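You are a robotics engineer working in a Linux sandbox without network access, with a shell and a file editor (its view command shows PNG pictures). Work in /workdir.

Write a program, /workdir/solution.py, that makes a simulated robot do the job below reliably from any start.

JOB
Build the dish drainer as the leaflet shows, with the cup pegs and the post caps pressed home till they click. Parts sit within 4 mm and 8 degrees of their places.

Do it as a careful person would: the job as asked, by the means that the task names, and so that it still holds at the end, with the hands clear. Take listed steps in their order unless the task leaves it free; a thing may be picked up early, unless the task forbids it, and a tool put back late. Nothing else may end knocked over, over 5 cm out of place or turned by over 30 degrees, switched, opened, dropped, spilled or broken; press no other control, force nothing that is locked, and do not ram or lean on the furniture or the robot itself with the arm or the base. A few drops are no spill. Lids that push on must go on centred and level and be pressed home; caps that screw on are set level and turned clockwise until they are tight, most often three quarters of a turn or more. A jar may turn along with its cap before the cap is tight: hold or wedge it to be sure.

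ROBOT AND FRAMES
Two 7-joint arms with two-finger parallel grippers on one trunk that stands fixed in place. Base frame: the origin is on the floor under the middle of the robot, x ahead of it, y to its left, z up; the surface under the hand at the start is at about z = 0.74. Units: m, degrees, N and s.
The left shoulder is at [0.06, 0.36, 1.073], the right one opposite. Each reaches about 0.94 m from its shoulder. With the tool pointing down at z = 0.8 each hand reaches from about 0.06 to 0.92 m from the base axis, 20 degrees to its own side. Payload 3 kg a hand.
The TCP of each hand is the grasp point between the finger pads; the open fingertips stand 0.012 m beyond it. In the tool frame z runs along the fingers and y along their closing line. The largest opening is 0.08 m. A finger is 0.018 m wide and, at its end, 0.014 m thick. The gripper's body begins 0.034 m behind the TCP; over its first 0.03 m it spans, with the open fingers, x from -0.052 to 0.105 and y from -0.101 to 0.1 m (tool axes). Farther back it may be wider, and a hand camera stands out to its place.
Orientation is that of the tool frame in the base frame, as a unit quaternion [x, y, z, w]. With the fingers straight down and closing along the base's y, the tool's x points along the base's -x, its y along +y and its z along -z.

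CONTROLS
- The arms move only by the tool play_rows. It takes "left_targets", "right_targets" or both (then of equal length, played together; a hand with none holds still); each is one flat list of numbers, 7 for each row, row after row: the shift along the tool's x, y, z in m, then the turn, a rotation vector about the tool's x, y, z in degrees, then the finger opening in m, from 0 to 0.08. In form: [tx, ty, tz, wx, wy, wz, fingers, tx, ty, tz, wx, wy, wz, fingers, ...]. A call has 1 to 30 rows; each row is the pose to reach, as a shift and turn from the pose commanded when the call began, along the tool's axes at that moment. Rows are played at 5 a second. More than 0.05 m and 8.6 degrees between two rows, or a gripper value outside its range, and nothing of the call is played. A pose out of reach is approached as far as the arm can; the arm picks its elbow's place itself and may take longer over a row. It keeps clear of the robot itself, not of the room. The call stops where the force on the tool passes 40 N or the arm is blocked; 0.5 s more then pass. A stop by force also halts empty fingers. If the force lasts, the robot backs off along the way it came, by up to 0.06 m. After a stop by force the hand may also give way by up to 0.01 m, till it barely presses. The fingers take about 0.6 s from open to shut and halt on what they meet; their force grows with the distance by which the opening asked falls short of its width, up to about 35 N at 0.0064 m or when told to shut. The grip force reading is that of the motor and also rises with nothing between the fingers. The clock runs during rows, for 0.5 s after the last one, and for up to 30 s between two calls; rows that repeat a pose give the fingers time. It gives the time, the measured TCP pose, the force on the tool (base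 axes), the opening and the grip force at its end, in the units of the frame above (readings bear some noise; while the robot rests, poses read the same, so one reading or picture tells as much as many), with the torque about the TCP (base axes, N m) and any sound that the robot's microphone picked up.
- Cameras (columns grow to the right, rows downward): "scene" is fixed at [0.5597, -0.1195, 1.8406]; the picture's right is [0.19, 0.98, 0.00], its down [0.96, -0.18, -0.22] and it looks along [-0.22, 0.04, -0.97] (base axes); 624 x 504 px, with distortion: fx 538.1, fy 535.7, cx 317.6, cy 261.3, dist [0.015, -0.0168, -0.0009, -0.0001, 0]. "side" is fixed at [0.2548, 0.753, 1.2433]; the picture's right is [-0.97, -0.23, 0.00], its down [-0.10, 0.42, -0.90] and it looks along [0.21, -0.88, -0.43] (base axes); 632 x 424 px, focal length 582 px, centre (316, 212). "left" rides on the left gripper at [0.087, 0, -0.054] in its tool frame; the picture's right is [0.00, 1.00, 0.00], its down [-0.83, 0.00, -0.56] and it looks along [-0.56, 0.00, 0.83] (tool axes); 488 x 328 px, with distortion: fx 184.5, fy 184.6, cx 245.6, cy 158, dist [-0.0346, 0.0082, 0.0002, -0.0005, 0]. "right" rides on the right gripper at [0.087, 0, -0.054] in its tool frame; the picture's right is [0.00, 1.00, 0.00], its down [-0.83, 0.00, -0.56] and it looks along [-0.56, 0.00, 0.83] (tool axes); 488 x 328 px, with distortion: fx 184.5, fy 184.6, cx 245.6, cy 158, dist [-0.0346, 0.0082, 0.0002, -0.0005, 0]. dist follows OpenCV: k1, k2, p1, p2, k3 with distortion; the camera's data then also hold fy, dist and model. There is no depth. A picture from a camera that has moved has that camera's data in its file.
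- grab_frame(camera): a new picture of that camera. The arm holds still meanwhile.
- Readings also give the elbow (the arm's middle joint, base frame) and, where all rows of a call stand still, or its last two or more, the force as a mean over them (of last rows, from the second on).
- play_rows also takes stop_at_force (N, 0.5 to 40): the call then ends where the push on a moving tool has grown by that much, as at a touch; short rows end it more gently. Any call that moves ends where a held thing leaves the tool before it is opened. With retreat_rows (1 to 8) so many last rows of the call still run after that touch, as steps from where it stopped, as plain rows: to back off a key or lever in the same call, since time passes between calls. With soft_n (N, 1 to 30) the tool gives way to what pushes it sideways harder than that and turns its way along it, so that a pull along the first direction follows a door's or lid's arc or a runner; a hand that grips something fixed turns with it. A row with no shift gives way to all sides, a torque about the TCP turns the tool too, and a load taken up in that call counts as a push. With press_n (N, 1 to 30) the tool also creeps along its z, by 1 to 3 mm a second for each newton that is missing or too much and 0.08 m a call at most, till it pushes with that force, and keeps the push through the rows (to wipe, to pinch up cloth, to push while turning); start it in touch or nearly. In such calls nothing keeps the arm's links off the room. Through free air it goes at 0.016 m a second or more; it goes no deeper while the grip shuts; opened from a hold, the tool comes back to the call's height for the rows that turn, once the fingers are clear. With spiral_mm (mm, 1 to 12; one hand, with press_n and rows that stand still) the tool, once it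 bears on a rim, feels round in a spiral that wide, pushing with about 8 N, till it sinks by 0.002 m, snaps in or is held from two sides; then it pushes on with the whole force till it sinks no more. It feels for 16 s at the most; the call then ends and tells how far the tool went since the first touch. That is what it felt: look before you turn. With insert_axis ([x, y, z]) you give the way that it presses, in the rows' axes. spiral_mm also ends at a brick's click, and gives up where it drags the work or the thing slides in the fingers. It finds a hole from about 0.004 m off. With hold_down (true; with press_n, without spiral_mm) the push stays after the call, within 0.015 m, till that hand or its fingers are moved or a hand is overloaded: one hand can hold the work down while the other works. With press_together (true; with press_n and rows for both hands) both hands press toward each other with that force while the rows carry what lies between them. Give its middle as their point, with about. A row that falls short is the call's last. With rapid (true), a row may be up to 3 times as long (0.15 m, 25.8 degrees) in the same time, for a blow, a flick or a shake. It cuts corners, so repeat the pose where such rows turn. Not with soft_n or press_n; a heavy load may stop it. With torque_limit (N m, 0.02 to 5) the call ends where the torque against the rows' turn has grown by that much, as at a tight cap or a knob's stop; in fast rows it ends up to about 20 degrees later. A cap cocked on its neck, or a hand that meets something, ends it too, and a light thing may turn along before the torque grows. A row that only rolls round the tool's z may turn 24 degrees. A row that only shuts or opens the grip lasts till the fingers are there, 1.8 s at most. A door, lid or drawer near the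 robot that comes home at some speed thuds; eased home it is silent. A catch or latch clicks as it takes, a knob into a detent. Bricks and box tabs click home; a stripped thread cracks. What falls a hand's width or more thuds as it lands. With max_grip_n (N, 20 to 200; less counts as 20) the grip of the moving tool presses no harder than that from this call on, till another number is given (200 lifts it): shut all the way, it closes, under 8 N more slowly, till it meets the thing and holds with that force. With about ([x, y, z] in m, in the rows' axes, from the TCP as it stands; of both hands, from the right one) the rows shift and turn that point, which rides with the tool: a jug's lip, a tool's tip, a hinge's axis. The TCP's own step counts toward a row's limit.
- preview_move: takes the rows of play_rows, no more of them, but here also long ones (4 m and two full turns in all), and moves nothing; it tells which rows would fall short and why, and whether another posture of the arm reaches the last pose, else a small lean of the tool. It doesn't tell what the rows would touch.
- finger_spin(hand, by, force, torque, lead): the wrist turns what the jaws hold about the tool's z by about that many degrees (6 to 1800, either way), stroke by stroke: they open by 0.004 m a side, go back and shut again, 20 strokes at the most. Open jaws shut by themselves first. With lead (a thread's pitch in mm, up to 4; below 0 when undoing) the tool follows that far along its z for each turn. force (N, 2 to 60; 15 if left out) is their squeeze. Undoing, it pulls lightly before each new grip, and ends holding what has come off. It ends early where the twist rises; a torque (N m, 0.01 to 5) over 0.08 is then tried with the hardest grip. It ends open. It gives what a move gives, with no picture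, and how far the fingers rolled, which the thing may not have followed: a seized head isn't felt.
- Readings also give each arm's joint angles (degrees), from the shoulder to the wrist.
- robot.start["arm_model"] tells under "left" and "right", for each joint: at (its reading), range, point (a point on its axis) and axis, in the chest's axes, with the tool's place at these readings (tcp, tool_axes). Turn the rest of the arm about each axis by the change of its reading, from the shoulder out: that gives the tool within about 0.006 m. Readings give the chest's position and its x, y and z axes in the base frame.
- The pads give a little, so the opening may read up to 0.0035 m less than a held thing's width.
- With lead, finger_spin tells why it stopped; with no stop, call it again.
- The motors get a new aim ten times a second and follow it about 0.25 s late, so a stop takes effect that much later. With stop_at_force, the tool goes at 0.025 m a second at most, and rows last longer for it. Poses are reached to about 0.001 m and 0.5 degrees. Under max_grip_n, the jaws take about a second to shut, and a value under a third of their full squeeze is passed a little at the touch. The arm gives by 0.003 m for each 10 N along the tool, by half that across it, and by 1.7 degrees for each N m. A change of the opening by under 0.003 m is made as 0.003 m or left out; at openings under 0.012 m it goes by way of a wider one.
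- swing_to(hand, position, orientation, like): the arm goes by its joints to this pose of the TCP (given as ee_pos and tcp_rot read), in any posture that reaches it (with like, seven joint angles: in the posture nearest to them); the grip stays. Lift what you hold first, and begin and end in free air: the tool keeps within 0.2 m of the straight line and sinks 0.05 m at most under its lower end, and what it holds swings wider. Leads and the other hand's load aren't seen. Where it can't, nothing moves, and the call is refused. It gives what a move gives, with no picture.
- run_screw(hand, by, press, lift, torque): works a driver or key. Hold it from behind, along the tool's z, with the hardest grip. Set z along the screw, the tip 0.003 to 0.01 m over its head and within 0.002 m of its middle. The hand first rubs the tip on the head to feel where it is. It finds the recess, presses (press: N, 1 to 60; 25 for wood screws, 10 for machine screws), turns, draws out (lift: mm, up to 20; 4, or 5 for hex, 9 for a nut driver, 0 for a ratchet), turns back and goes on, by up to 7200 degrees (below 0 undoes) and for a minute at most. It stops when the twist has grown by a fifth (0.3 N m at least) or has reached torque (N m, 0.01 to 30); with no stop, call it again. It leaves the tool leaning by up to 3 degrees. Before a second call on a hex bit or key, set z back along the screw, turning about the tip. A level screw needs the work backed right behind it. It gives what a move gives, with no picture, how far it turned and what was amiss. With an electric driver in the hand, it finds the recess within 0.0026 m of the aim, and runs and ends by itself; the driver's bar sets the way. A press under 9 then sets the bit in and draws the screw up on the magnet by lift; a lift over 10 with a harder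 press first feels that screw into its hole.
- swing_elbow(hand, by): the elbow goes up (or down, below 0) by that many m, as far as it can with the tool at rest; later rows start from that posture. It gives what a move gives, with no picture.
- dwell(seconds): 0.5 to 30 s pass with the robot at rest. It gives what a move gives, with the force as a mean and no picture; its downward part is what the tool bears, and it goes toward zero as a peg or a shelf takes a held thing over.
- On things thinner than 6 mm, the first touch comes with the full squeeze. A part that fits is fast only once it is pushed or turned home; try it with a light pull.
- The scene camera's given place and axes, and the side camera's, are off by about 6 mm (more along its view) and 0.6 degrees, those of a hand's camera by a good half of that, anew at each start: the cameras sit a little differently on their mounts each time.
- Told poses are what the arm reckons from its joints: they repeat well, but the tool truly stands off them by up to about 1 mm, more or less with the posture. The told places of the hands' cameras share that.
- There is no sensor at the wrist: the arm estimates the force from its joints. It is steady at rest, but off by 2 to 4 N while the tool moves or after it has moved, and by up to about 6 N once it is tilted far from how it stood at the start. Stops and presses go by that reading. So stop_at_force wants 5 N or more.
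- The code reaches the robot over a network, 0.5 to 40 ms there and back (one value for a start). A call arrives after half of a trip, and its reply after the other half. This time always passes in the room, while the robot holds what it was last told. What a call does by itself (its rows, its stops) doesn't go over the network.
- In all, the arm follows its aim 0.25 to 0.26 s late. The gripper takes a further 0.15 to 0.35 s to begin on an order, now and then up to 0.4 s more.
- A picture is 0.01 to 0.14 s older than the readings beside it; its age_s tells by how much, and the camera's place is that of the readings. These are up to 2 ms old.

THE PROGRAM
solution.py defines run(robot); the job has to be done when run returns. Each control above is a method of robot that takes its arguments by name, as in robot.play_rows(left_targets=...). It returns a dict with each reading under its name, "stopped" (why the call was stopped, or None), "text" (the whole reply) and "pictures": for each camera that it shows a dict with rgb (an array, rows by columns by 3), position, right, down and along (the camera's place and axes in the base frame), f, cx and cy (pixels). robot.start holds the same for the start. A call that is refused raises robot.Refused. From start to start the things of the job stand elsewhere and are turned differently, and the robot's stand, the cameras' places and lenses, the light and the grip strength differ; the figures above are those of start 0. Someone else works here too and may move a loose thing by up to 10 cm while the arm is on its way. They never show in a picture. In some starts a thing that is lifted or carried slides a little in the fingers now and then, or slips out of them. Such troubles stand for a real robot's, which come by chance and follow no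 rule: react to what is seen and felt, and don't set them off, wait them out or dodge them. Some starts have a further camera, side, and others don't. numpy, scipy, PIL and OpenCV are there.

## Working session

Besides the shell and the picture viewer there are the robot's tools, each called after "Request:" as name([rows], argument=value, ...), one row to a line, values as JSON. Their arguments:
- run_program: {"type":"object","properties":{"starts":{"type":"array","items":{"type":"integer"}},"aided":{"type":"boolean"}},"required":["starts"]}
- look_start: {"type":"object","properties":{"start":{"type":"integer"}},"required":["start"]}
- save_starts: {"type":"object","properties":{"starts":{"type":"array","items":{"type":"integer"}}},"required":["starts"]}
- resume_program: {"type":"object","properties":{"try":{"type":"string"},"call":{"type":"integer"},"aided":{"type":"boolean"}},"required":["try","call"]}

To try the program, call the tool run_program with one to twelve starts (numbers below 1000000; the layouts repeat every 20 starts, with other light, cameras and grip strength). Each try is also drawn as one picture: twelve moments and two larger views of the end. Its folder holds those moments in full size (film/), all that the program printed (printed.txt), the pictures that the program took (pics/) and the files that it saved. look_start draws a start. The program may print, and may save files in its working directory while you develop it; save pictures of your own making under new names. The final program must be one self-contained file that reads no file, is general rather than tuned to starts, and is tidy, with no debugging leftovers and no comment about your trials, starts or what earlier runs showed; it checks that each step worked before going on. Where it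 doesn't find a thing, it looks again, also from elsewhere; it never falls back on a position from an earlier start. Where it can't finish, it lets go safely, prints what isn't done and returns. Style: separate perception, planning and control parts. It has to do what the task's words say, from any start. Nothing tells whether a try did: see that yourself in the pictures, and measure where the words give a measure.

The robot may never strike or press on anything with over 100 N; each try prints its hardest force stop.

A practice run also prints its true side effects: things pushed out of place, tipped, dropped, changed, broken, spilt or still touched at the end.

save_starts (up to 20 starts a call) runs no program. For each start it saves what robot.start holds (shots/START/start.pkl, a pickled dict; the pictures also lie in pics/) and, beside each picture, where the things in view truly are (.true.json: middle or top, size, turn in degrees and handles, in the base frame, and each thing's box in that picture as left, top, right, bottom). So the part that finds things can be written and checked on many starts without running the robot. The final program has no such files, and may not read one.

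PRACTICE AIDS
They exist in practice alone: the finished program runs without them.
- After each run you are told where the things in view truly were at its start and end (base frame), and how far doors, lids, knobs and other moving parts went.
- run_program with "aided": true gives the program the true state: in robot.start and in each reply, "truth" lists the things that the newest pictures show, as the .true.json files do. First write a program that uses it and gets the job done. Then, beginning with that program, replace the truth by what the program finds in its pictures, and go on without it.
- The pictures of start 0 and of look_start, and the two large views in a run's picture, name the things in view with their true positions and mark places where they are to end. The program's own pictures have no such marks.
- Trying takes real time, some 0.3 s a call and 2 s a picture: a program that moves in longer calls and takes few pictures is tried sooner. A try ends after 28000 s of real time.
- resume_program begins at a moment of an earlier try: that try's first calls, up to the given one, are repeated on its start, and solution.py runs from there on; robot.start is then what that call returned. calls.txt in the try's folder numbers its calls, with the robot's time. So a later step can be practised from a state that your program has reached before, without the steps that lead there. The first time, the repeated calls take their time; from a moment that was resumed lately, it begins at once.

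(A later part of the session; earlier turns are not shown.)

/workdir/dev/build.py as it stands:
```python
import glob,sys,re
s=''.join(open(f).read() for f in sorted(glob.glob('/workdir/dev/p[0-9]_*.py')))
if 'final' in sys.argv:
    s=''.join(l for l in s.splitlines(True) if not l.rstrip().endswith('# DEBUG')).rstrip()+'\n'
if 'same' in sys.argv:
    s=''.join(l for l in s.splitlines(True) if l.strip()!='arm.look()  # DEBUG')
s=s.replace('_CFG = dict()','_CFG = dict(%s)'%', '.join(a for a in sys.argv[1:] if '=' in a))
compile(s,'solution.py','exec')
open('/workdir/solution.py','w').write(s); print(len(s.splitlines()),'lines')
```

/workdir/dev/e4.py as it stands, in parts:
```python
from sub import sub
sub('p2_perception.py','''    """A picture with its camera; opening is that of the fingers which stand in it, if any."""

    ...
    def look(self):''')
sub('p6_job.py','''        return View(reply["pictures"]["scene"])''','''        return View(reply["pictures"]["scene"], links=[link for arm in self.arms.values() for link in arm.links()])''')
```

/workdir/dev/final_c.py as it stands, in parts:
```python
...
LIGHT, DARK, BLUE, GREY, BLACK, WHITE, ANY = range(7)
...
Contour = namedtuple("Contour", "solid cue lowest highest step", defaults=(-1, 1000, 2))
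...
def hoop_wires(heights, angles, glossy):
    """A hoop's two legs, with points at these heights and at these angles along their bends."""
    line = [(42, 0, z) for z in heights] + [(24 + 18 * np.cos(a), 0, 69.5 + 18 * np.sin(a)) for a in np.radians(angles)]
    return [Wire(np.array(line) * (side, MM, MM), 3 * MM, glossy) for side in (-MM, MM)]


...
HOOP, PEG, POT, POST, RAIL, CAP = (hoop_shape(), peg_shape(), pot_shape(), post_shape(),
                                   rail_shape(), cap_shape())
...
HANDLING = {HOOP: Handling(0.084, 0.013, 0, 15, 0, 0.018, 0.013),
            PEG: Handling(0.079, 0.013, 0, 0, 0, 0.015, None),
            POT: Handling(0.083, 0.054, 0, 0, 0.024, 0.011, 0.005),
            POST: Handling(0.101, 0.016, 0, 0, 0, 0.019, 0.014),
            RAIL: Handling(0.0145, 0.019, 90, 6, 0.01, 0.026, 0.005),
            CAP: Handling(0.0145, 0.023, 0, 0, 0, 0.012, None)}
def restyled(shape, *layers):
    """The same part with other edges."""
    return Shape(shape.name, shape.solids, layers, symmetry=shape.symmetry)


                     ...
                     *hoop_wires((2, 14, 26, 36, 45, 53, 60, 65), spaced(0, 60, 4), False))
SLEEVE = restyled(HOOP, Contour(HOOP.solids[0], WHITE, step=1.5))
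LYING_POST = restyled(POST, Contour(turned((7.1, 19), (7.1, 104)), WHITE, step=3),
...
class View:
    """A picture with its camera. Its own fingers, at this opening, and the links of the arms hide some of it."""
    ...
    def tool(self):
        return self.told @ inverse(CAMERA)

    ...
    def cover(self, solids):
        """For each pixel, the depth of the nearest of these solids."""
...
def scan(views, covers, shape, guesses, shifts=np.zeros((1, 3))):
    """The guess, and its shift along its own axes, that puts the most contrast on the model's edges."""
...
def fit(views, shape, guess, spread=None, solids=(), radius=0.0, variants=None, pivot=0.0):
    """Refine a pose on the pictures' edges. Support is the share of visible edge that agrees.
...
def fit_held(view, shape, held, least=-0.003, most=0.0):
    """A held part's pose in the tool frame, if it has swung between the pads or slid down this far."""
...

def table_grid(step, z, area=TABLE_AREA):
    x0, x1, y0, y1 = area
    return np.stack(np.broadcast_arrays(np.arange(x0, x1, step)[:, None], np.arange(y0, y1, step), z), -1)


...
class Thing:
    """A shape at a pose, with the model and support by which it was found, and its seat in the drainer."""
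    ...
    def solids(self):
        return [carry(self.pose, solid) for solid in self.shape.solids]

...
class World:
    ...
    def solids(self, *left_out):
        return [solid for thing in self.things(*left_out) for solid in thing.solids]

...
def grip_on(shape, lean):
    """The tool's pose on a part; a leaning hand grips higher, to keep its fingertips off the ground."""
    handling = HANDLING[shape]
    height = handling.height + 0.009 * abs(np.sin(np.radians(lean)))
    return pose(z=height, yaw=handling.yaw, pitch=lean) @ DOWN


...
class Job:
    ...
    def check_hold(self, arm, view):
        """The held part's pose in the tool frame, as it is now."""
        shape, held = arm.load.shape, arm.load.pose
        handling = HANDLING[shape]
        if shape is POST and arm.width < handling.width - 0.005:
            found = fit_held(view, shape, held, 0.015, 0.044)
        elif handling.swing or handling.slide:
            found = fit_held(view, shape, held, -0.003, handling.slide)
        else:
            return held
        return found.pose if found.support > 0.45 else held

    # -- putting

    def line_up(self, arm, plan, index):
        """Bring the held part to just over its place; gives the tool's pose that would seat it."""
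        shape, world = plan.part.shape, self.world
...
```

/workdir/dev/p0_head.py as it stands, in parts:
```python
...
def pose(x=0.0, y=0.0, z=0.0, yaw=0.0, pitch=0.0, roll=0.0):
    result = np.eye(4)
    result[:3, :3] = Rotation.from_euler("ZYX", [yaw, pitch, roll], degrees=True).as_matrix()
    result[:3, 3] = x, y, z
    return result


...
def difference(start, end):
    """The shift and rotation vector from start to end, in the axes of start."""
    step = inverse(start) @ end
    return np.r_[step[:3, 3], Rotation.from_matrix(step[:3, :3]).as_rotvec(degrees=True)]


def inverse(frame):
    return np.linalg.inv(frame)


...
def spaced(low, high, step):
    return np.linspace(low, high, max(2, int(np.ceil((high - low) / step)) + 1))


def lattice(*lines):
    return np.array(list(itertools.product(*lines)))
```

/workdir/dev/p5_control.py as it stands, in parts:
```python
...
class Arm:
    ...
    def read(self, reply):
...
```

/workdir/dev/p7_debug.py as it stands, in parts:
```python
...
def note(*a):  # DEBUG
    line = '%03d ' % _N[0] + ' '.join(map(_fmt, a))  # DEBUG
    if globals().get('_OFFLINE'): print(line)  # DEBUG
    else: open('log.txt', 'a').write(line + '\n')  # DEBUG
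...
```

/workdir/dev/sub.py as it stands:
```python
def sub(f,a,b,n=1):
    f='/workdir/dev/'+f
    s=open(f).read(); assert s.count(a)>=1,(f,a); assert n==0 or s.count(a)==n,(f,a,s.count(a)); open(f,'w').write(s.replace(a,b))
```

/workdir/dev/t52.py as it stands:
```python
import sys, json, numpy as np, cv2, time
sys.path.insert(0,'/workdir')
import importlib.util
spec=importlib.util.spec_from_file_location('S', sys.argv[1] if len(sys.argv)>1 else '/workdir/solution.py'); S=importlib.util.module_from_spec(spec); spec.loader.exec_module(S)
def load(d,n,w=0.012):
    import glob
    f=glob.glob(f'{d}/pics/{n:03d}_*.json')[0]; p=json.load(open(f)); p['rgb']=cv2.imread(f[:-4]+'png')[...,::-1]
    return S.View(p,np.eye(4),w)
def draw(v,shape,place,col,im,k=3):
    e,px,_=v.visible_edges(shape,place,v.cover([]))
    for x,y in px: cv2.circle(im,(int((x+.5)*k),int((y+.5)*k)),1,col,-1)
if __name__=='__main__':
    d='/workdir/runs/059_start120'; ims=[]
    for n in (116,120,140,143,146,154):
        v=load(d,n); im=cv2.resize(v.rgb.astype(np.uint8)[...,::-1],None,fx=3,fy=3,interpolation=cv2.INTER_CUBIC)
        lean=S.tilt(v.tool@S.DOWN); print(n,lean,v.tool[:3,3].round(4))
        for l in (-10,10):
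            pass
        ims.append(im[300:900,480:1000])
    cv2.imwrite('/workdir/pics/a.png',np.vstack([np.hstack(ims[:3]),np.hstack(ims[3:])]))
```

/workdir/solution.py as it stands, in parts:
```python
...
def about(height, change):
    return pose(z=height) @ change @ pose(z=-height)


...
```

Request:
resume_program(try="059_start120", call=124)

```text
start 120: the program ran to its end; ended at 248 s after 2 calls; force stops 0; side effects: dr hoop3 is still touched; picture: runs/062_start120/film.png
truly, at the start (base frame, m): drainer base middle [0.497, -0.105, 0.755], turned -91.0 degrees; plate hoop middle [0.516, -0.351, 0.791], turned -90.0 degrees; corner post middle [0.536, 0.269, 0.809], turned -90.0 degrees; plate hoop middle [0.516, -0.397, 0.791], turned -90.0 degrees; corner post middle [0.536, 0.223, 0.809], turned -90.0 degrees; plate hoop middle [0.516, -0.443, 0.791], turned -90.0 degrees; corner post middle [0.536, 0.177, 0.809], turned -90.0 degrees; plate hoop middle [0.516, -0.489, 0.791], turned -90.0 degrees; corner post middle [0.536, 0.131, 0.809], turned -90.0 degrees; cutlery pot middle [0.367, -0.387, 0.79], turned -129.0 degrees; side rail middle [0.293, -0.209, 0.747], turned -87.0 degrees; cutlery pot middle [0.418, -0.504, 0.79], turned 91.0 degrees; side rail middle [0.338, -0.111, 0.747], turned -91.0 degrees; cup peg middle [0.466, 0.269, 0.792], turned -90.0 degrees; post cap middle [0.371, 0.18, 0.749], turned -102.0 degrees; cup peg middle [0.466, 0.223, 0.792], turned -90.0 degrees
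truly, at the end (base frame, m): drainer base middle [0.497, -0.105, 0.755], turned -91.0 degrees; plate hoop middle [0.501, 0.035, 0.797], turned -91.0 degrees; corner post middle [0.536, 0.269, 0.809], turned -90.0 degrees; plate hoop middle [0.5, 0.001, 0.797], turned -91.0 degrees; corner post middle [0.536, 0.223, 0.809], turned -90.0 degrees; plate hoop middle [0.499, -0.033, 0.797], turned -91.0 degrees; corner post middle [0.536, 0.177, 0.809], turned -90.0 degrees; plate hoop middle [0.485, -0.066, 0.797], turned -91.0 degrees; corner post middle [0.536, 0.131, 0.809], turned -90.0 degrees; cutlery pot middle [0.367, -0.387, 0.79], turned -129.0 degrees; side rail middle [0.293, -0.209, 0.747], turned -87.0 degrees; cutlery pot middle [0.418, -0.504, 0.79], turned 91.0 degrees; side rail middle [0.338, -0.111, 0.747], turned -91.0 degrees; cup peg middle [0.466, 0.269, 0.792], turned -90.0 degrees; post cap middle [0.371, 0.18, 0.749], turned -102.0 degrees; cup peg middle [0.466, 0.223, 0.792], turned -90.0 degrees
time: 247.5
left_ee_pos: [0.3768, 0.6798, 1.0794]
left_tcp_rot: [-0.003, 1.0, -0.001, 0.002]
left_contact_force: [-1.1, -0.5, 1.5]
left_wrist_torque: [-0.07, -0.14, 0.13]
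left_gripper_width: 0.0
left_grip_force: 23.4
left_joint angles: [-31.6, -17.6, -12.9, 135.9, -4.1, 61.2, -41.6]
left_elbow: [0.0339, 0.3658, 1.3989]
right_ee_pos: [0.5001, -0.0666, 0.8508]
right_tcp_rot: [0.009, 0.996, 0.001, -0.09]
right_contact_force: [2.7, -1.7, 1.3]
right_wrist_torque: [0.22, 0.28, 0.02]
right_gripper_width: 0.0115
right_grip_force: 29.7
right_joint angles: [12.8, 21.9, 19.5, 125.1, -2.4, 42.8, 34.5]
right_elbow: [0.2389, -0.291, 1.337]
right joints allow a turn about the tool's z of: [90.0, -280.0]
chest position: [-0.0001, 0.0001, 1.0731]
chest axes: [[1.0, 0.0, 0.0], [0.0, 1.0, 0.0], [0.0, 0.0, 1.0]]
stopped in row 12 (right hand): the force on the tool changed by as much as was asked; the commanded pose now lies on the row's line, as far along as the tool got
```

```bash
cd /workdir && cp dev/final_c.py solution.py
```

```text
(no output)
```

```bash
cd /workdir && cat > dev/t58.py <<'EOF'
import sys; sys.argv=sys.argv[:1]
from t52 import *
import pickle,glob
from t52 import S
SL=S.restyled(S.HOOP, S.Contour(S.HOOP.solids[0], S.LIGHT, step=1.5), *S.hoop_wires((2, 14, 26, 36, 45, 53, 60, 65), S.spaced(0, 60, 12), False))
def slid(v,held,model=SL):
    shifts=S.lattice(S.spaced(-.02,.02,.001),[0],S.spaced(-.02,.002,.001))
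    g=S.scan([v],[v.cover([])],model,[v.tool@held],shifts)
    spread=np.array([.002,3e-4,.002,1.2,.01,.01])
    f=S.fit([v],model,g,spread,pivot=0.084)
    u=S.fit([v],model,v.tool@held,spread,pivot=0.084)
    return f,u
def show(f,v,held):
    dd=S.difference(v.tool@held@S.pose(z=0.0875),f.pose@S.pose(z=0.0875)); return '%.2f n%d %s r%.1f'%(f.support,f.count,(dd[:3]*1e3).round(1),dd[3])
if __name__=='__main__':
  d='/workdir/runs/059_start120'; ims=[]
  for n in (116,120,140,143,146,149,152,154,161,164,166,169):
    v=load(d,n,0.0115)
    lean=0 if n<130 else 10
    held=S.inverse(S.grip_on(S.HOOP,lean))
    base=S.fit_held(v,S.HOOP,held)
    t=time.time(); f,u=slid(v,base.pose if base.support>.45 else held)
    print(n,'now %.2f'%base.support,'| slid',show(f,v,held),'| stay',show(u,v,held),round(time.time()-t,2))
    im=cv2.resize(v.rgb.astype(np.uint8)[...,::-1],None,fx=3,fy=3,interpolation=cv2.INTER_CUBIC)
    draw(v,S.HOOP,f.pose,(0,0,255),im)
    ims.append(im[250:880,610:870])
  cv2.imwrite('/workdir/pics/a.png',np.vstack([np.hstack(ims[:6]),np.hstack(ims[6:])]))
EOF
cd dev && python3 t58.py
```

```text
116 now 0.83 | slid 0.75 n55 [ 0.5 -0.4 -0.6] r-0.0 | stay 0.82 n57 [-0.4 -0.5 -0.2] r0.3 0.04
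120 now 0.94 | slid 0.86 n56 [ 0.4 -0.5 -0.6] r0.1 | stay 0.80 n56 [-0.1 -0.4 -0.4] r0.0 0.03
140 now 0.88 | slid 0.81 n62 [-0.9 -0.5  0.5] r-0.3 | stay 0.83 n63 [-0.9 -0.5  0.4] r-0.3 0.05
143 now 0.45 | slid 0.81 n84 [-11.1  -0.5 -15.3] r-0.1 | stay 0.38 n64 [ 1.1  0.7 -0.4] r-1.3 0.05
146 now 0.51 | slid 0.77 n84 [-11.2  -0.5 -15.5] r-0.1 | stay 0.32 n63 [-1.1  0.8  0.9] r-1.4 0.05
149 now 0.49 | slid 0.73 n83 [-10.3  -0.5 -15.7] r0.7 | stay 0.38 n64 [ 0.5  0.6 -1.6] r-1.2 0.06
152 now 0.51 | slid 0.77 n83 [-11.2  -0.5 -15.1] r0.3 | stay 0.44 n64 [-0.1  0.7 -0.6] r-1.4 0.06
154 now 0.52 | slid 0.80 n84 [-11.1  -0.5 -15.2] r0.3 | stay 0.36 n64 [ 0.   0.6 -1.2] r-1.2 0.06
161 now 0.63 | slid 0.49 n69 [ -0.    0.3 -15.4] r-0.7 | stay 0.46 n61 [ 1.2 -0.3  0.2] r0.2 0.05
164 now 0.61 | slid 0.52 n65 [-3.6 -0.4 -6.8] r-0.3 | stay 0.42 n62 [-0.5 -0.1  0.7] r-0.2 0.06
166 now 0.62 | slid 0.44 n71 [ -3.3   0.2 -13.3] r-0.6 | stay 0.40 n60 [ 0.2 -0.2 -0.7] r-0.1 0.05
169 now 0.64 | slid 0.48 n75 [-9.4 -0.2 -8.3] r0.7 | stay 0.38 n61 [ 0.9 -0.3  0.2] r0.4 0.06
```

View /workdir/pics/a.png

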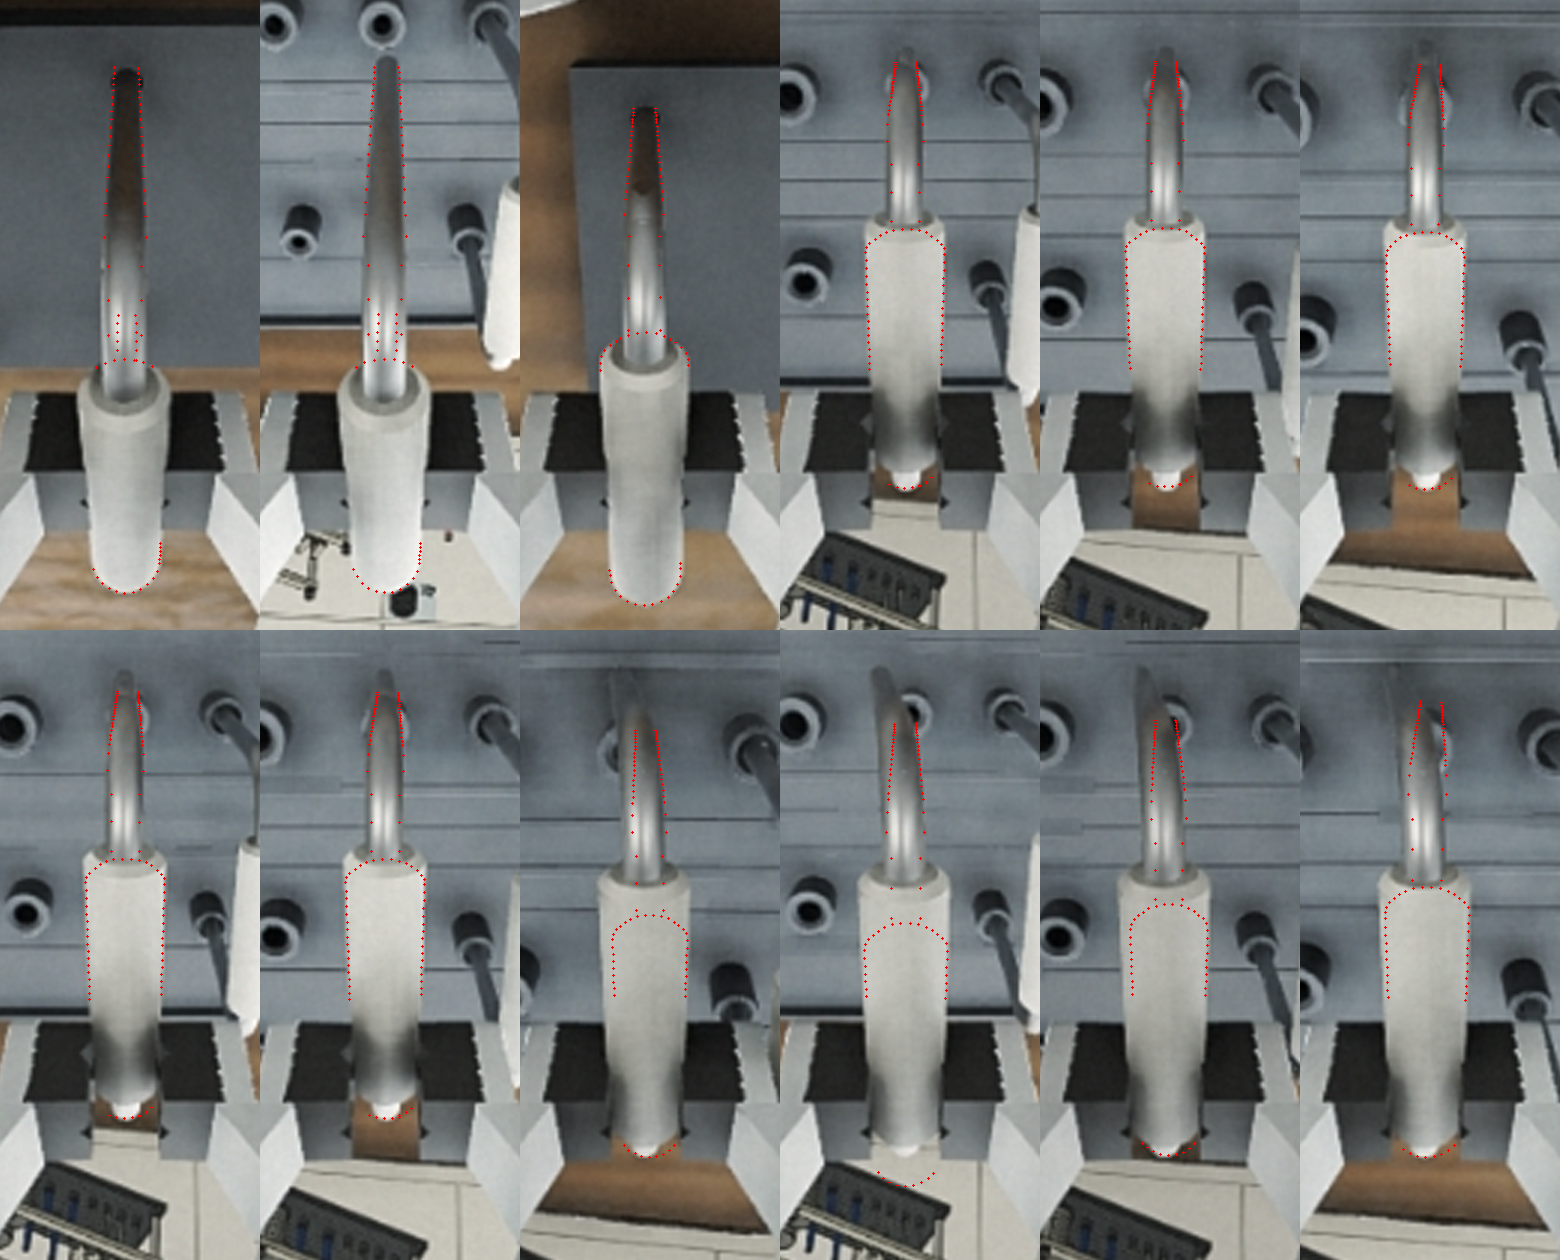

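```bash
cd /workdir && sed -n 563,588p solution.py; grep -n "^LIGHT\|WHITE =" solution.py; sed -n 197,237p solution.py; cat > dev/t59.py <<'EOF'
import sys; sys.argv=sys.argv[:1]
from t58 import *
def model(cue,step=1.5): return S.restyled(S.HOOP, S.Contour(S.HOOP.solids[0], cue, step=step), *S.hoop_wires((2, 14, 26, 36, 45, 53, 60, 65), S.spaced(0, 60, 12), False))
def slid2(v,held,m):
    shifts=S.lattice(S.spaced(-.02,.02,.001),[0],S.spaced(-.02,.002,.001))
    spread=np.array([.002,3e-4,.002,1.2,.01,.01]); cover=[v.cover([])]
    fs=[]
    for sw in S.spaced(-9,9,3):
        g=S.scan([v],cover,m,[v.tool@held@S.about(0.0875,S.pose(roll=sw))],shifts)
        fs.append(S.fit([v],m,g,spread,pivot=0.0875))
    return max(fs,key=lambda f:f.support)
if __name__=='__main__':
  d='/workdir/runs/059_start120'
  for n in (116,120,140,143,146,149,152,154,161,164,166,169):
    v=load(d,n,0.0115); held=S.inverse(S.grip_on(S.HOOP,0 if n<130 else 10))
    print(n,' | '.join(show(slid2(v,held,model(c)),v,held) for c in (S.LIGHT,S.WHITE,S.ANY)))
EOF
cd dev && python3 t59.py
```

```text
def contrast(inner, outer, cue):
    """How strongly the colours on the two sides speak for an edge of this kind."""
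    step = inner - outer
    signed = np.einsum("n...c,nc->n...", step, CUES[cue])
    unsigned = np.sqrt((step ** 2).mean(-1))
    is_any = (cue == ANY).reshape(-1, *[1] * (signed.ndim - 1))
    return np.where(is_any, unsigned, signed)


def trace(view, pixels, normals, cue, reach):
    """Along each normal: the offset of the best edge in pixels, and whether it is a clear one."""
    steps = np.arange(-reach - 1, reach + 1.01, 0.25)
    light = view.sample(pixels[:, None] + steps[:, None] * normals[:, None], view.light)
    level = np.maximum(light.mean((1, 2)), 1e-4)
    response = contrast(light[:, 6:], light[:, :-6], cue) / (GAMMA * level[:, None])
    steps = steps[3:-3]
    peaks = np.zeros(response.shape, bool)
    peaks[:, 1:-1] = (response[:, 1:-1] >= response[:, :-2]) & (response[:, 1:-1] > response[:, 2:])
    ranked = np.where(peaks, response * np.exp(-0.5 * (steps / reach) ** 2), -np.inf)
    best, rows = np.clip(ranked.argmax(1), 1, len(steps) - 2), np.arange(len(pixels))
    before, peak, after = (response[rows, best + k] for k in (-1, 0, 1))
    offsets = steps[best] + 0.125 * (before - after) / np.minimum(before - 2 * peak + after, -1e-9)
    clear = peaks[rows, best] & (peak > 0.03 + 0.01 / level ** (1 / GAMMA))
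    return np.where(clear, offsets, 0.0), clear


104:LIGHT, DARK, BLUE, GREY, BLACK, WHITE, ANY = range(7)
class Shape:
    """Convex solids, for clearance and occlusion, and the edges that a camera sees of them.

    Layers run from the top down, and a contour hides what lies behind it in later layers.
    A flat layer shows from above, or from below if it lies on the underside.
    The mark is a flat outline, as seen from above, by which the thing is searched for.
    """

    def __init__(self, name, solids, layers, mark=None, symmetry=0):
        self.name, self.solids, self.layers, self.mark, self.symmetry = name, solids, layers, mark, symmetry
        self.points = np.concatenate(solids)
        self.tops = highest(self.points)
        self.box = np.array([[self.points.min(0), self.points.max(0)]])
        self.height, self.floor = self.tops[:, 2].max(), -1.0

    def sunk(self, depth):
        """The same shape, with its feet hidden in their holes."""
        shape = copy.copy(self)
        shape.floor = depth
        return shape

    def edges(self, eye):
        groups, screens = [], []
        for layer in self.layers:
            edges, own = layer, []
            if isinstance(layer, Contour):
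                own = [silhouette(layer.solid, eye)]
                edges = polygon_edge(own[0], layer.cue, layer.step * MM)
                heights = edges.points[:, 2] / MM
                edges = chosen(edges, (heights >= layer.lowest) & (heights <= layer.highest))
            elif isinstance(layer, Wire):
                edges = wire_edges(layer, eye)
            elif not np.ptp(layer.points[:, 2]) and (eye[2] - layer.points[0, 2]) * (layer.points[0, 2] - MM) < 0:
                continue
            for screen in screens:
                edges = chosen(edges, ~within(screen, eye, edges.points))
            groups.append(chosen(edges, edges.points[:, 2] > self.floor))
            screens += own
        return joined(groups)


116 0.62 n56 [ 7.1 -0.2 -3.2] r-5.5 | 0.59 n56 [ 5.1 -0.3 -2.4] r-5.5 | 0.73 n55 [ 1.2 -0.4 -0.8] r-0.2
120 0.59 n68 [19.9 -0.  -8.2] r0.3 | 0.59 n68 [19.9 -0.  -8.2] r0.3 | 0.77 n66 [14.8 -0.1 -6.2] r0.2
140 0.80 n61 [-0.9 -0.5  0.5] r-0.5 | 0.59 n64 [14.1 -0.1 -8.3] r0.1 | 0.90 n61 [-1.  -0.5  0.5] r-0.5
143 0.81 n85 [-11.3  -0.5 -15. ] r-2.0 | 0.79 n85 [-11.3  -0.5 -15. ] r-2.0 | 0.87 n90 [-15.3  -0.5 -15. ] r-2.5
146 0.74 n87 [-10.5  -0.5 -17.5] r0.2 | 0.73 n85 [-11.2  -0.5 -15.1] r-3.0 | 0.87 n89 [-15.4  -0.5 -14.8] r-1.0
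149 0.75 n85 [-11.6  -0.5 -14.6] r-2.8 | 0.76 n84 [-11.6  -0.5 -14.6] r-3.0 | 0.83 n90 [-15.2  -0.5 -14.5] r-3.7
152 0.78 n83 [-11.2  -0.5 -15.1] r0.3 | 0.80 n83 [-11.3  -0.5 -15.2] r0.3 | 0.76 n88 [-12.1  -0.5 -17.1] r0.2
154 0.79 n85 [-12.8  -0.5 -13.8] r-2.2 | 0.79 n84 [-10.9  -0.5 -15.3] r0.4 | 0.84 n89 [-15.2  -0.5 -14.2] r-1.9
161 0.67 n75 [-11.3  -0.5  -5.6] r-6.7 | 0.56 n75 [-10.7  -0.3  -7.4] r-2.5 | 0.88 n80 [-16.4  -0.6  -4.7] r-5.0
164 0.69 n72 [-12.1  -0.6  -3.7] r-3.9 | 0.68 n72 [-12.1  -0.6  -3.7] r-3.9 | 0.95 n80 [-16.3  -0.6  -4.8] r-4.6
166 0.78 n77 [-14.1  -0.6  -4.7] r-4.2 | 0.79 n77 [-14.   -0.6  -4.7] r-4.1 | 0.91 n80 [-16.5  -0.6  -4.6] r-4.8
169 0.60 n75 [-9.6 -0.2 -8.1] r-2.7 | 0.53 n76 [-9.4 -1.  -8.6] r-8.3 | 0.76 n74 [-11.9  -0.5  -5.3] r-2.3
```

```bash
cd /workdir && cat > dev/t60.py <<'EOF'
import sys; part=int(sys.argv[1]); sys.argv=sys.argv[:1]
from t59 import *
M=model(S.ANY)
R=[]
for d in sorted(glob.glob('/workdir/runs/0[2-9]*')):
    try: L=open(d+'/log.txt').read().splitlines()
    except: continue
    for l in L:
        t=l.split()
        if len(t)>3 and t[1]=='hold':
            try: w=float(t[2]); s=float(t[-1])
            except: continue
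            if 0.009<w<0.0126 and s<0.75: R.append((s,d,t[0]))
if part==0:
    d='/workdir/runs/059_start120'
    for n in (116,120,140,143,146,149,152,154,161,164,166,169):
        v=load(d,n,0.0115); held=S.inverse(S.grip_on(S.HOOP,0 if n<130 else 10))
        h2=held@S.pose(y=-.00045); print('POS',n,'%.2f'%S.fit_held(v,S.HOOP,h2).support,show(slid2(v,h2,M),v,held))
for s,d,n in sorted(R)[part::2]:
    try: name,held,tag=pickle.load(open(f'{d}/h{n}.pkl','rb')); p=pickle.load(open(f'{d}/v{n}.pkl','rb'))
    except: continue
    if name!='plate hoop': continue
    p['rgb']=cv2.imdecode(p['png'],1); v=S.View(p,p['mount'],p['w'])
    f=slid2(v,held,M); dd=S.difference(v.tool@held@S.pose(z=0.0875),f.pose@S.pose(z=0.0875))
    print('NEG',d[14:],n,s,'%.2f'%f.support,'%.1f'%(np.linalg.norm(dd[:3])*1e3),show(f,v,held))
EOF
cd dev && (OMP_NUM_THREADS=1 timeout 300 python3 t60.py 0 > o1.txt & OMP_NUM_THREADS=1 timeout 300 python3 t60.py 1 > o2.txt; wait); grep POS o1.txt; cat o1.txt o2.txt | grep -c NEG; cat o1.txt o2.txt | grep NEG | awk '$6>2.5' | sort -k5,5 -r | head -30
```

```text
POS 116 0.85 0.80 n56 [ 0.9 -0.4 -0.7] r0.0
POS 120 0.94 0.91 n56 [ 1.6 -0.5 -1. ] r0.0
POS 140 0.90 0.90 n62 [-0.9 -0.6  0.5] r-0.3
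POS 143 0.39 0.84 n88 [-11.2  -0.5 -18.2] r0.1
POS 146 0.36 0.90 n90 [-15.3  -0.6 -15. ] r0.8
POS 149 0.45 0.86 n90 [-15.1  -0.5 -14.6] r-3.7
POS 152 0.50 0.84 n90 [-15.1  -0.5 -14.6] r-3.5
POS 154 0.52 0.70 n88 [-10.8  -0.4 -18.2] r0.4
POS 161 0.59 0.75 n81 [-16.8  -0.6  -3.8] r-8.6
POS 164 0.59 0.96 n80 [-16.3  -0.6  -4.9] r-4.5
POS 166 0.66 0.82 n79 [-16.5  -0.6  -3.6] r-4.7
POS 169 0.61 0.74 n82 [-18.6  -0.5  -3.2] r-8.2
258
NEG 040_start201 048 0.7 0.83 10.4 0.83 n64 [ -0.    0.1 -10.4] r0.4
NEG 041_start200 345 0.69 0.82 6.7 0.82 n57 [ 6.1  0.5 -2.7] r4.8
NEG 040_start201 049 0.66 0.82 11.0 0.82 n65 [  1.1   0.1 -11. ] r0.4
NEG 039_start57 043 0.67 0.82 4.3 0.82 n84 [4.3 0.2 0.3] r-0.5
NEG 033_start33 039 0.73 0.82 13.5 0.82 n61 [12.4 -0.  -5.2] r0.1
NEG 039_start57 045 0.68 0.80 3.9 0.80 n54 [3.9 0.1 0.3] r-0.4
NEG 033_start33 038 0.74 0.80 3.4 0.80 n56 [ 3.1  0.1 -1.4] r-0.5
NEG 041_start200 346 0.6 0.79 7.0 0.79 n56 [ 6.4  0.4 -2.9] r6.1
NEG 025_start5 104 0.7 0.78 15.2 0.78 n64 [14.2  0.  -5.6] r0.3
NEG 025_start5 042 0.73 0.78 16.0 0.78 n54 [15.7  0.5 -3.2] r9.0
NEG 022_start3 045 0.74 0.78 2.9 0.78 n50 [ 2.8 -0.  -1. ] r3.3
NEG 040_start201 050 0.55 0.77 8.2 0.77 n62 [-0.8  0.1 -8.2] r0.1
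NEG 040_start200 428 0.69 0.77 22.7 0.77 n65 [20.9 -0.3 -8.8] r0.6
NEG 023_start17 028 0.72 0.77 3.6 0.77 n83 [3.6 0.3 0.2] r-0.2
NEG 040_start204 020 0.73 0.76 8.3 0.76 n59 [ 7.8  0.4 -2.8] r2.2
NEG 039_start57 046 0.7 0.76 7.3 0.76 n71 [ 2.9  0.  -6.6] r-0.2
NEG 033_start37 043 0.67 0.76 6.8 0.76 n85 [6.8 0.1 0.2] r2.4
NEG 026_start16 037 0.58 0.76 22.7 0.76 n71 [21.4 -0.4 -7.7] r0.9
NEG 037_start48 029 0.67 0.75 12.6 0.75 n64 [12.   0.4 -3.8] r-0.2
NEG 033_start32 046 0.73 0.75 11.5 0.75 n63 [10.7  0.2 -4. ] r0.7
NEG 022_start3 034 0.58 0.75 11.3 0.75 n65 [ -0.1  -0.  -11.3] r0.5
NEG 039_start57 044 0.67 0.74 2.7 0.74 n54 [-2.7  0.   0.2] r-2.1
NEG 039_start57 042 0.72 0.74 3.4 0.74 n53 [3.4 0.1 0.3] r-0.5
NEG 036_start1 042 0.7 0.74 4.1 0.74 n57 [ 3.9  0.2 -1.3] r-0.1
NEG 030_start30 045 0.68 0.74 3.8 0.74 n57 [ 3.6  0.5 -1.2] r2.2
NEG 025_start11 056 0.71 0.73 21.4 0.73 n66 [19.4 -0.1 -9.2] r0.3
NEG 039_start57 041 0.67 0.72 2.9 0.72 n53 [2.9 0.2 0.3] r-0.6
NEG 033_start41 035 0.64 0.72 13.5 0.72 n87 [12.3 -0.  -5.5] r-0.3
NEG 033_start40 027 0.72 0.72 5.5 0.72 n57 [ 5.2 -0.2 -1.5] r0.4
NEG 033_start32 031 0.57 0.72 3.7 0.72 n53 [3.7 0.  0.2] r0.4
```

```bash
cd /workdir && cat > dev/e5.py <<'EOF'
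from sub import sub
sub('p1_models.py','''SLEEVE = restyled(''','''SLID_HOOP = restyled(HOOP, Contour(HOOP.solids[0], ANY, step=1.5),
                     *hoop_wires((2, 14, 26, 36, 45, 53, 60, 65), spaced(0, 60, 12), False))
SLEEVE = restyled(''')
sub('p2_perception.py','''def table_grid(''','''def fit_slid_hoop(view, held):
    """A held hoop's pose in the tool frame, if it has slid down and along its sleeve."""
    height, covers = HANDLING[HOOP].height, [view.cover([])]
    shifts = lattice(spaced(-0.02, 0.02, 0.001), [0], spaced(-0.02, 0.002, 0.001))
    spread = np.array([0.002, 3e-4, 0.002, 1.2, 0.01, 0.01])
    starts = [view.tool @ held @ about(height, pose(y=aside, roll=swing))
              for aside in (-0.0004, 0, 0.0004) for swing in spaced(-9, 9, 1.5)]
    found = max((fit([view], SLID_HOOP, scan([view], covers, SLID_HOOP, [start], shifts), spread, pivot=height)
                 for start in starts), key=lambda each: each.support)
    return found._replace(pose=inverse(view.tool) @ found.pose)


def table_grid(''')
sub('p6_job.py','''            return held
        note('   hold',''','''            return held
        if shape is HOOP and found.support < 0.6:
            slid = fit_slid_hoop(view, held)
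            note('   slid', difference(held, slid.pose) * [1e3, 1e3, 1e3, 1, 1, 1], round(slid.support, 2))  # DEBUG
            if slid.support > max(0.82, found.support + 0.3):
                found, arm.load, arm.origin = slid, Thing(shape, slid.pose), None
        note('   hold',''')
EOF
cd dev && cat sub.py && python3 e5.py && cd .. && python3 dev/build.py final && cp solution.py dev/final_d.py && cp dev/final_c.py solution.py && diff dev/final_c.py dev/final_d.py
cat > dev/t61.py <<'EOF'
import sys; part=int(sys.argv[1]); sys.argv=[sys.argv[0],'/workdir/dev/final_d.py']
from t52 import *
import pickle,glob
def show(f,held):
    dd=S.difference(held@S.pose(z=0.0875),f.pose@S.pose(z=0.0875)); return '%.2f n%d %s r%.1f'%(f.support,f.count,(dd[:3]*1e3).round(1),dd[3])
R=[]
for d in sorted(glob.glob('/workdir/runs/0[2-9]*')):
    try: L=open(d+'/log.txt').read().splitlines()
    except: continue
    for l in L:
        t=l.split()
        if len(t)>3 and t[1]=='hold':
            try: w=float(t[2]); s=float(t[-1])
            except: continue
            if 0.009<w<0.0126 and s<0.62: R.append((s,d,t[0]))
d='/workdir/runs/059_start120'
for n in (116,120,140,143,146,149,152,154,161,164,166,169)[part::2]:
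    v=load(d,n,0.0115); held=S.inverse(S.grip_on(S.HOOP,0 if n<130 else 10))
    h2=held@S.pose(y=-.00045); t=time.time(); f=S.fit_slid_hoop(v,h2); t=time.time()-t
    print('POS',n,'%.2f'%S.fit_held(v,S.HOOP,h2).support,show(f,held),'then',show(S.fit_held(v,S.HOOP,f.pose),held),round(t,1))
for s,d,n in sorted(R)[part::2]:
    try: name,held,tag=pickle.load(open(f'{d}/h{n}.pkl','rb')); p=pickle.load(open(f'{d}/v{n}.pkl','rb'))
    except: continue
    if name!='plate hoop': continue
    p['rgb']=cv2.imdecode(p['png'],1); v=S.View(p,p['mount'],p['w'])
    f=S.fit_slid_hoop(v,held); s=S.fit_held(v,S.HOOP,held).support
    print('NEG',d[14:],n,'%.2f'%s,show(f,held),'ALARM' if s<.6 and f.support>max(.82,s+.3) else '')
EOF
cd dev && (OMP_NUM_THREADS=1 timeout 300 python3 t61.py 0 > o1.txt & OMP_NUM_THREADS=1 timeout 300 python3 t61.py 1 > o2.txt; wait); cat o1.txt o2.txt | grep POS | sort;  cat o1.txt o2.txt | grep NEG | sort -k5,5 -r
```

```text
def sub(f,a,b,n=1):
    f='/workdir/dev/'+f
    s=open(f).read(); assert s.count(a)>=1,(f,a); assert n==0 or s.count(a)==n,(f,a,s.count(a)); open(f,'w').write(s.replace(a,b))
2572 lines
371a372,373
> SLID_HOOP = restyled(HOOP, Contour(HOOP.solids[0], ANY, step=1.5),
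>                      *hoop_wires((2, 14, 26, 36, 45, 53, 60, 65), spaced(0, 60, 12), False))
691a694,705
> def fit_slid_hoop(view, held):
>     """A held hoop's pose in the tool frame, if it has slid down and along its sleeve."""
>     height, covers = HANDLING[HOOP].height, [view.cover([])]
>     shifts = lattice(spaced(-0.02, 0.02, 0.001), [0], spaced(-0.02, 0.002, 0.001))
>     spread = np.array([0.002, 3e-4, 0.002, 1.2, 0.01, 0.01])
>     starts = [view.tool @ held @ about(height, pose(y=aside, roll=swing))
>               for aside in (-0.0004, 0, 0.0004) for swing in spaced(-9, 9, 1.5)]
>     found = max((fit([view], SLID_HOOP, scan([view], covers, SLID_HOOP, [start], shifts), spread, pivot=height)
>                  for start in starts), key=lambda each: each.support)
>     return found._replace(pose=inverse(view.tool) @ found.pose)
> 
> 
2276a2291,2294
>         if shape is HOOP and found.support < 0.6:
>             slid = fit_slid_hoop(view, held)
>             if slid.support > max(0.82, found.support + 0.3):
>                 found, arm.load, arm.origin = slid, Thing(shape, slid.pose), None
POS 116 0.85 0.84 n56 [ 0.7 -0.6 -0.7] r0.4 then 0.87 n53 [ 0.7 -0.7 -0.7] r0.6 1.2
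POS 120 0.94 0.91 n56 [ 1.6 -0.5 -1. ] r0.1 then 0.98 n53 [ 1.6 -0.7 -1. ] r0.2 1.6
POS 140 0.90 0.92 n62 [-1.  -0.6  0.5] r-0.4 then 0.92 n50 [-1.  -0.7  0.5] r0.3 1.3
POS 143 0.39 0.89 n90 [-15.5  -0.5 -14.8] r-2.7 then 0.86 n59 [-15.5  -0.6 -14.8] r0.3 1.6
POS 146 0.36 0.90 n90 [-15.3  -0.6 -15. ] r0.8 then 0.88 n58 [-15.3  -0.7 -15. ] r1.0 1.2
POS 149 0.45 0.86 n90 [-15.2  -0.5 -14.5] r-3.8 then 0.97 n60 [-15.2  -0.6 -14.5] r-0.6 1.6
POS 152 0.50 0.92 n87 [-15.   -0.5 -14.7] r-0.5 then 0.95 n60 [-15.   -0.6 -14.7] r-0.5 1.2
POS 154 0.52 0.93 n89 [-14.9  -0.6 -14.7] r-0.4 then 0.92 n61 [-14.9  -0.6 -14.7] r-0.5 1.5
POS 161 0.59 0.86 n80 [-16.4  -0.6  -4.7] r-4.9 then 0.88 n56 [-16.4  -0.7  -4.7] r-4.8 1.3
POS 164 0.59 0.96 n80 [-16.3  -0.6  -4.8] r-4.6 then 0.96 n55 [-16.3  -0.7  -4.8] r-4.4 1.5
POS 166 0.66 0.91 n80 [-16.5  -0.6  -4.6] r-4.8 then 0.89 n55 [-16.5  -0.7  -4.6] r-4.6 0.8
POS 169 0.61 0.87 n79 [-16.8  -0.5  -4.4] r-6.3 then 0.84 n57 [-16.8  -0.6  -4.4] r-6.2 0.9
NEG 022_start8 035 0.90 0.91 n56 [ 1.7 -0.  -0.7] r-0.0 
NEG 022_start8 044 0.83 0.89 n73 [ 0.9 -0.  -1.4] r8.5 
NEG 022_start8 029 0.92 0.87 n55 [-0.   0.  -0.5] r-1.0 
NEG 022_start8 027 0.81 0.87 n55 [ 0.5  0.  -0.6] r-0.3 
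NEG 036_start7 209 0.53 0.85 n59 [-0.2  0.2  0.2] r3.1 ALARM
NEG 022_start3 033 0.63 0.84 n63 [-1.  -0.1 -9.9] r1.2 
NEG 026_start16 037 0.58 0.81 n58 [ 0.3  0.4 -0. ] r-1.0 
NEG 022_start3 026 0.85 0.81 n54 [-0.8  0.1  0.8] r-0.5 
NEG 041_start200 346 0.60 0.80 n56 [ 5.4  0.4 -2.6] r6.1 
NEG 040_start203 119 0.60 0.80 n59 [10.9  0.  -3.7] r0.7 
NEG 036_start7 210 0.47 0.80 n59 [-0.4  0.2  0.3] r3.1 
NEG 040_start201 050 0.55 0.79 n62 [-1.   0.1 -8. ] r0.1 
NEG 033_start34 053 0.58 0.79 n56 [-0.8  0.2  0.4] r-0.6 
NEG 022_start8 019 0.84 0.79 n53 [ 0.4  0.1 -0. ] r1.8 
NEG 022_start3 036 0.67 0.79 n63 [ -0.4  -0.1 -10.4] r1.1 
NEG 026_start16 036 0.60 0.78 n59 [0.  0.3 0.2] r-0.4 
NEG 026_start16 020 0.57 0.78 n59 [ 0.7  0.3 -0.3] r-0.4 
NEG 033_start32 037 0.54 0.77 n56 [ 0.8  0.3 -0.3] r0.0 
NEG 022_start3 032 0.85 0.77 n64 [-1.4 -0.1 -9.9] r1.2 
NEG 022_start10 040 0.87 0.77 n53 [ 0.9 -0.  -0.2] r-0.5 
NEG 039_start59 038 0.58 0.76 n67 [12.8  0.9 -4.5] r0.3 
NEG 026_start14 041 0.58 0.76 n58 [-0.2 -0.1  0.6] r0.4 
NEG 023_start19 029 0.61 0.76 n55 [ 4.1 -0.2 -0.6] r-0.4 
NEG 037_start55 021 0.53 0.75 n73 [-0.2 -0.   0.1] r-4.8 
NEG 036_start15 027 0.60 0.75 n72 [0.2 0.4 0.5] r-3.2 
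NEG 033_start40 021 0.57 0.75 n71 [ 0.1 -0.   0.8] r-1.7 
NEG 026_start16 019 0.57 0.75 n69 [20.7 -0.4 -8. ] r0.9 
NEG 025_start16 029 0.57 0.75 n57 [0.1 0.3 0.4] r-0.7 
NEG 033_start35 020 0.61 0.74 n74 [-0.1  0.2  0.6] r-3.8 
NEG 022_start3 034 0.62 0.74 n65 [ -0.3  -0.  -11.3] r0.5 
NEG 033_start32 030 0.60 0.73 n86 [ 3.4  0.1 -4.4] r0.3 
NEG 022_start3 035 0.79 0.73 n64 [ -0.7  -0.1 -10.7] r1.0 
NEG 033_start32 031 0.57 0.70 n53 [3.6 0.  0.2] r0.4 
NEG 030_start21 025 0.60 0.70 n54 [3.6 0.4 0.3] r0.0 
NEG 022_start10 048 0.87 0.70 n54 [ 0.5 -0.1 -0.2] r-0.2 
NEG 033_start32 029 0.60 0.69 n87 [ 5.8 -0.  -4.5] r0.5 
NEG 026_start14 033 0.56 0.68 n57 [-1.7 -0.   0.7] r0.7 
NEG 022_start8 021 0.81 0.68 n53 [-1.5  0.   0.3] r2.2 
NEG 030_start29 042 0.60 0.67 n57 [-0.3 -0.1  0.5] r0.4 
NEG 039_start58 024 0.60 0.66 n85 [  0.9  -0.1 -18.1] r-0.4 
NEG 026_start16 027 0.51 0.66 n58 [ 0.5  0.3 -0.1] r0.3 
NEG 036_start1 024 0.57 0.65 n60 [  7.2  -0.1 -11.2] r-4.1 
NEG 022_start3 043 0.87 0.65 n52 [ 0.6 -0.  -0.5] r0.2 
NEG 024_start14 049 0.55 0.64 n58 [-1.1  0.1  0.9] r-0.2 
NEG 022_start6 050 0.83 0.62 n61 [-0.4  0.2 -7.8] r-1.0 
NEG 036_start7 235 0.57 0.59 n58 [-0.4  0.1 -0.1] r5.8 
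NEG 026_start14 026 0.59 0.59 n58 [5.5 0.4 1. ] r-0.5 
NEG 025_start14 026 0.61 0.59 n61 [9.  0.1 0.4] r-0.0 
NEG 024_start14 056 0.60 0.59 n66 [ 8.2  0.5 -0.2] r-1.6 
NEG 022_start3 051 0.85 0.58 n53 [ 14.7  -0.5 -13.4] r-0.0 
```

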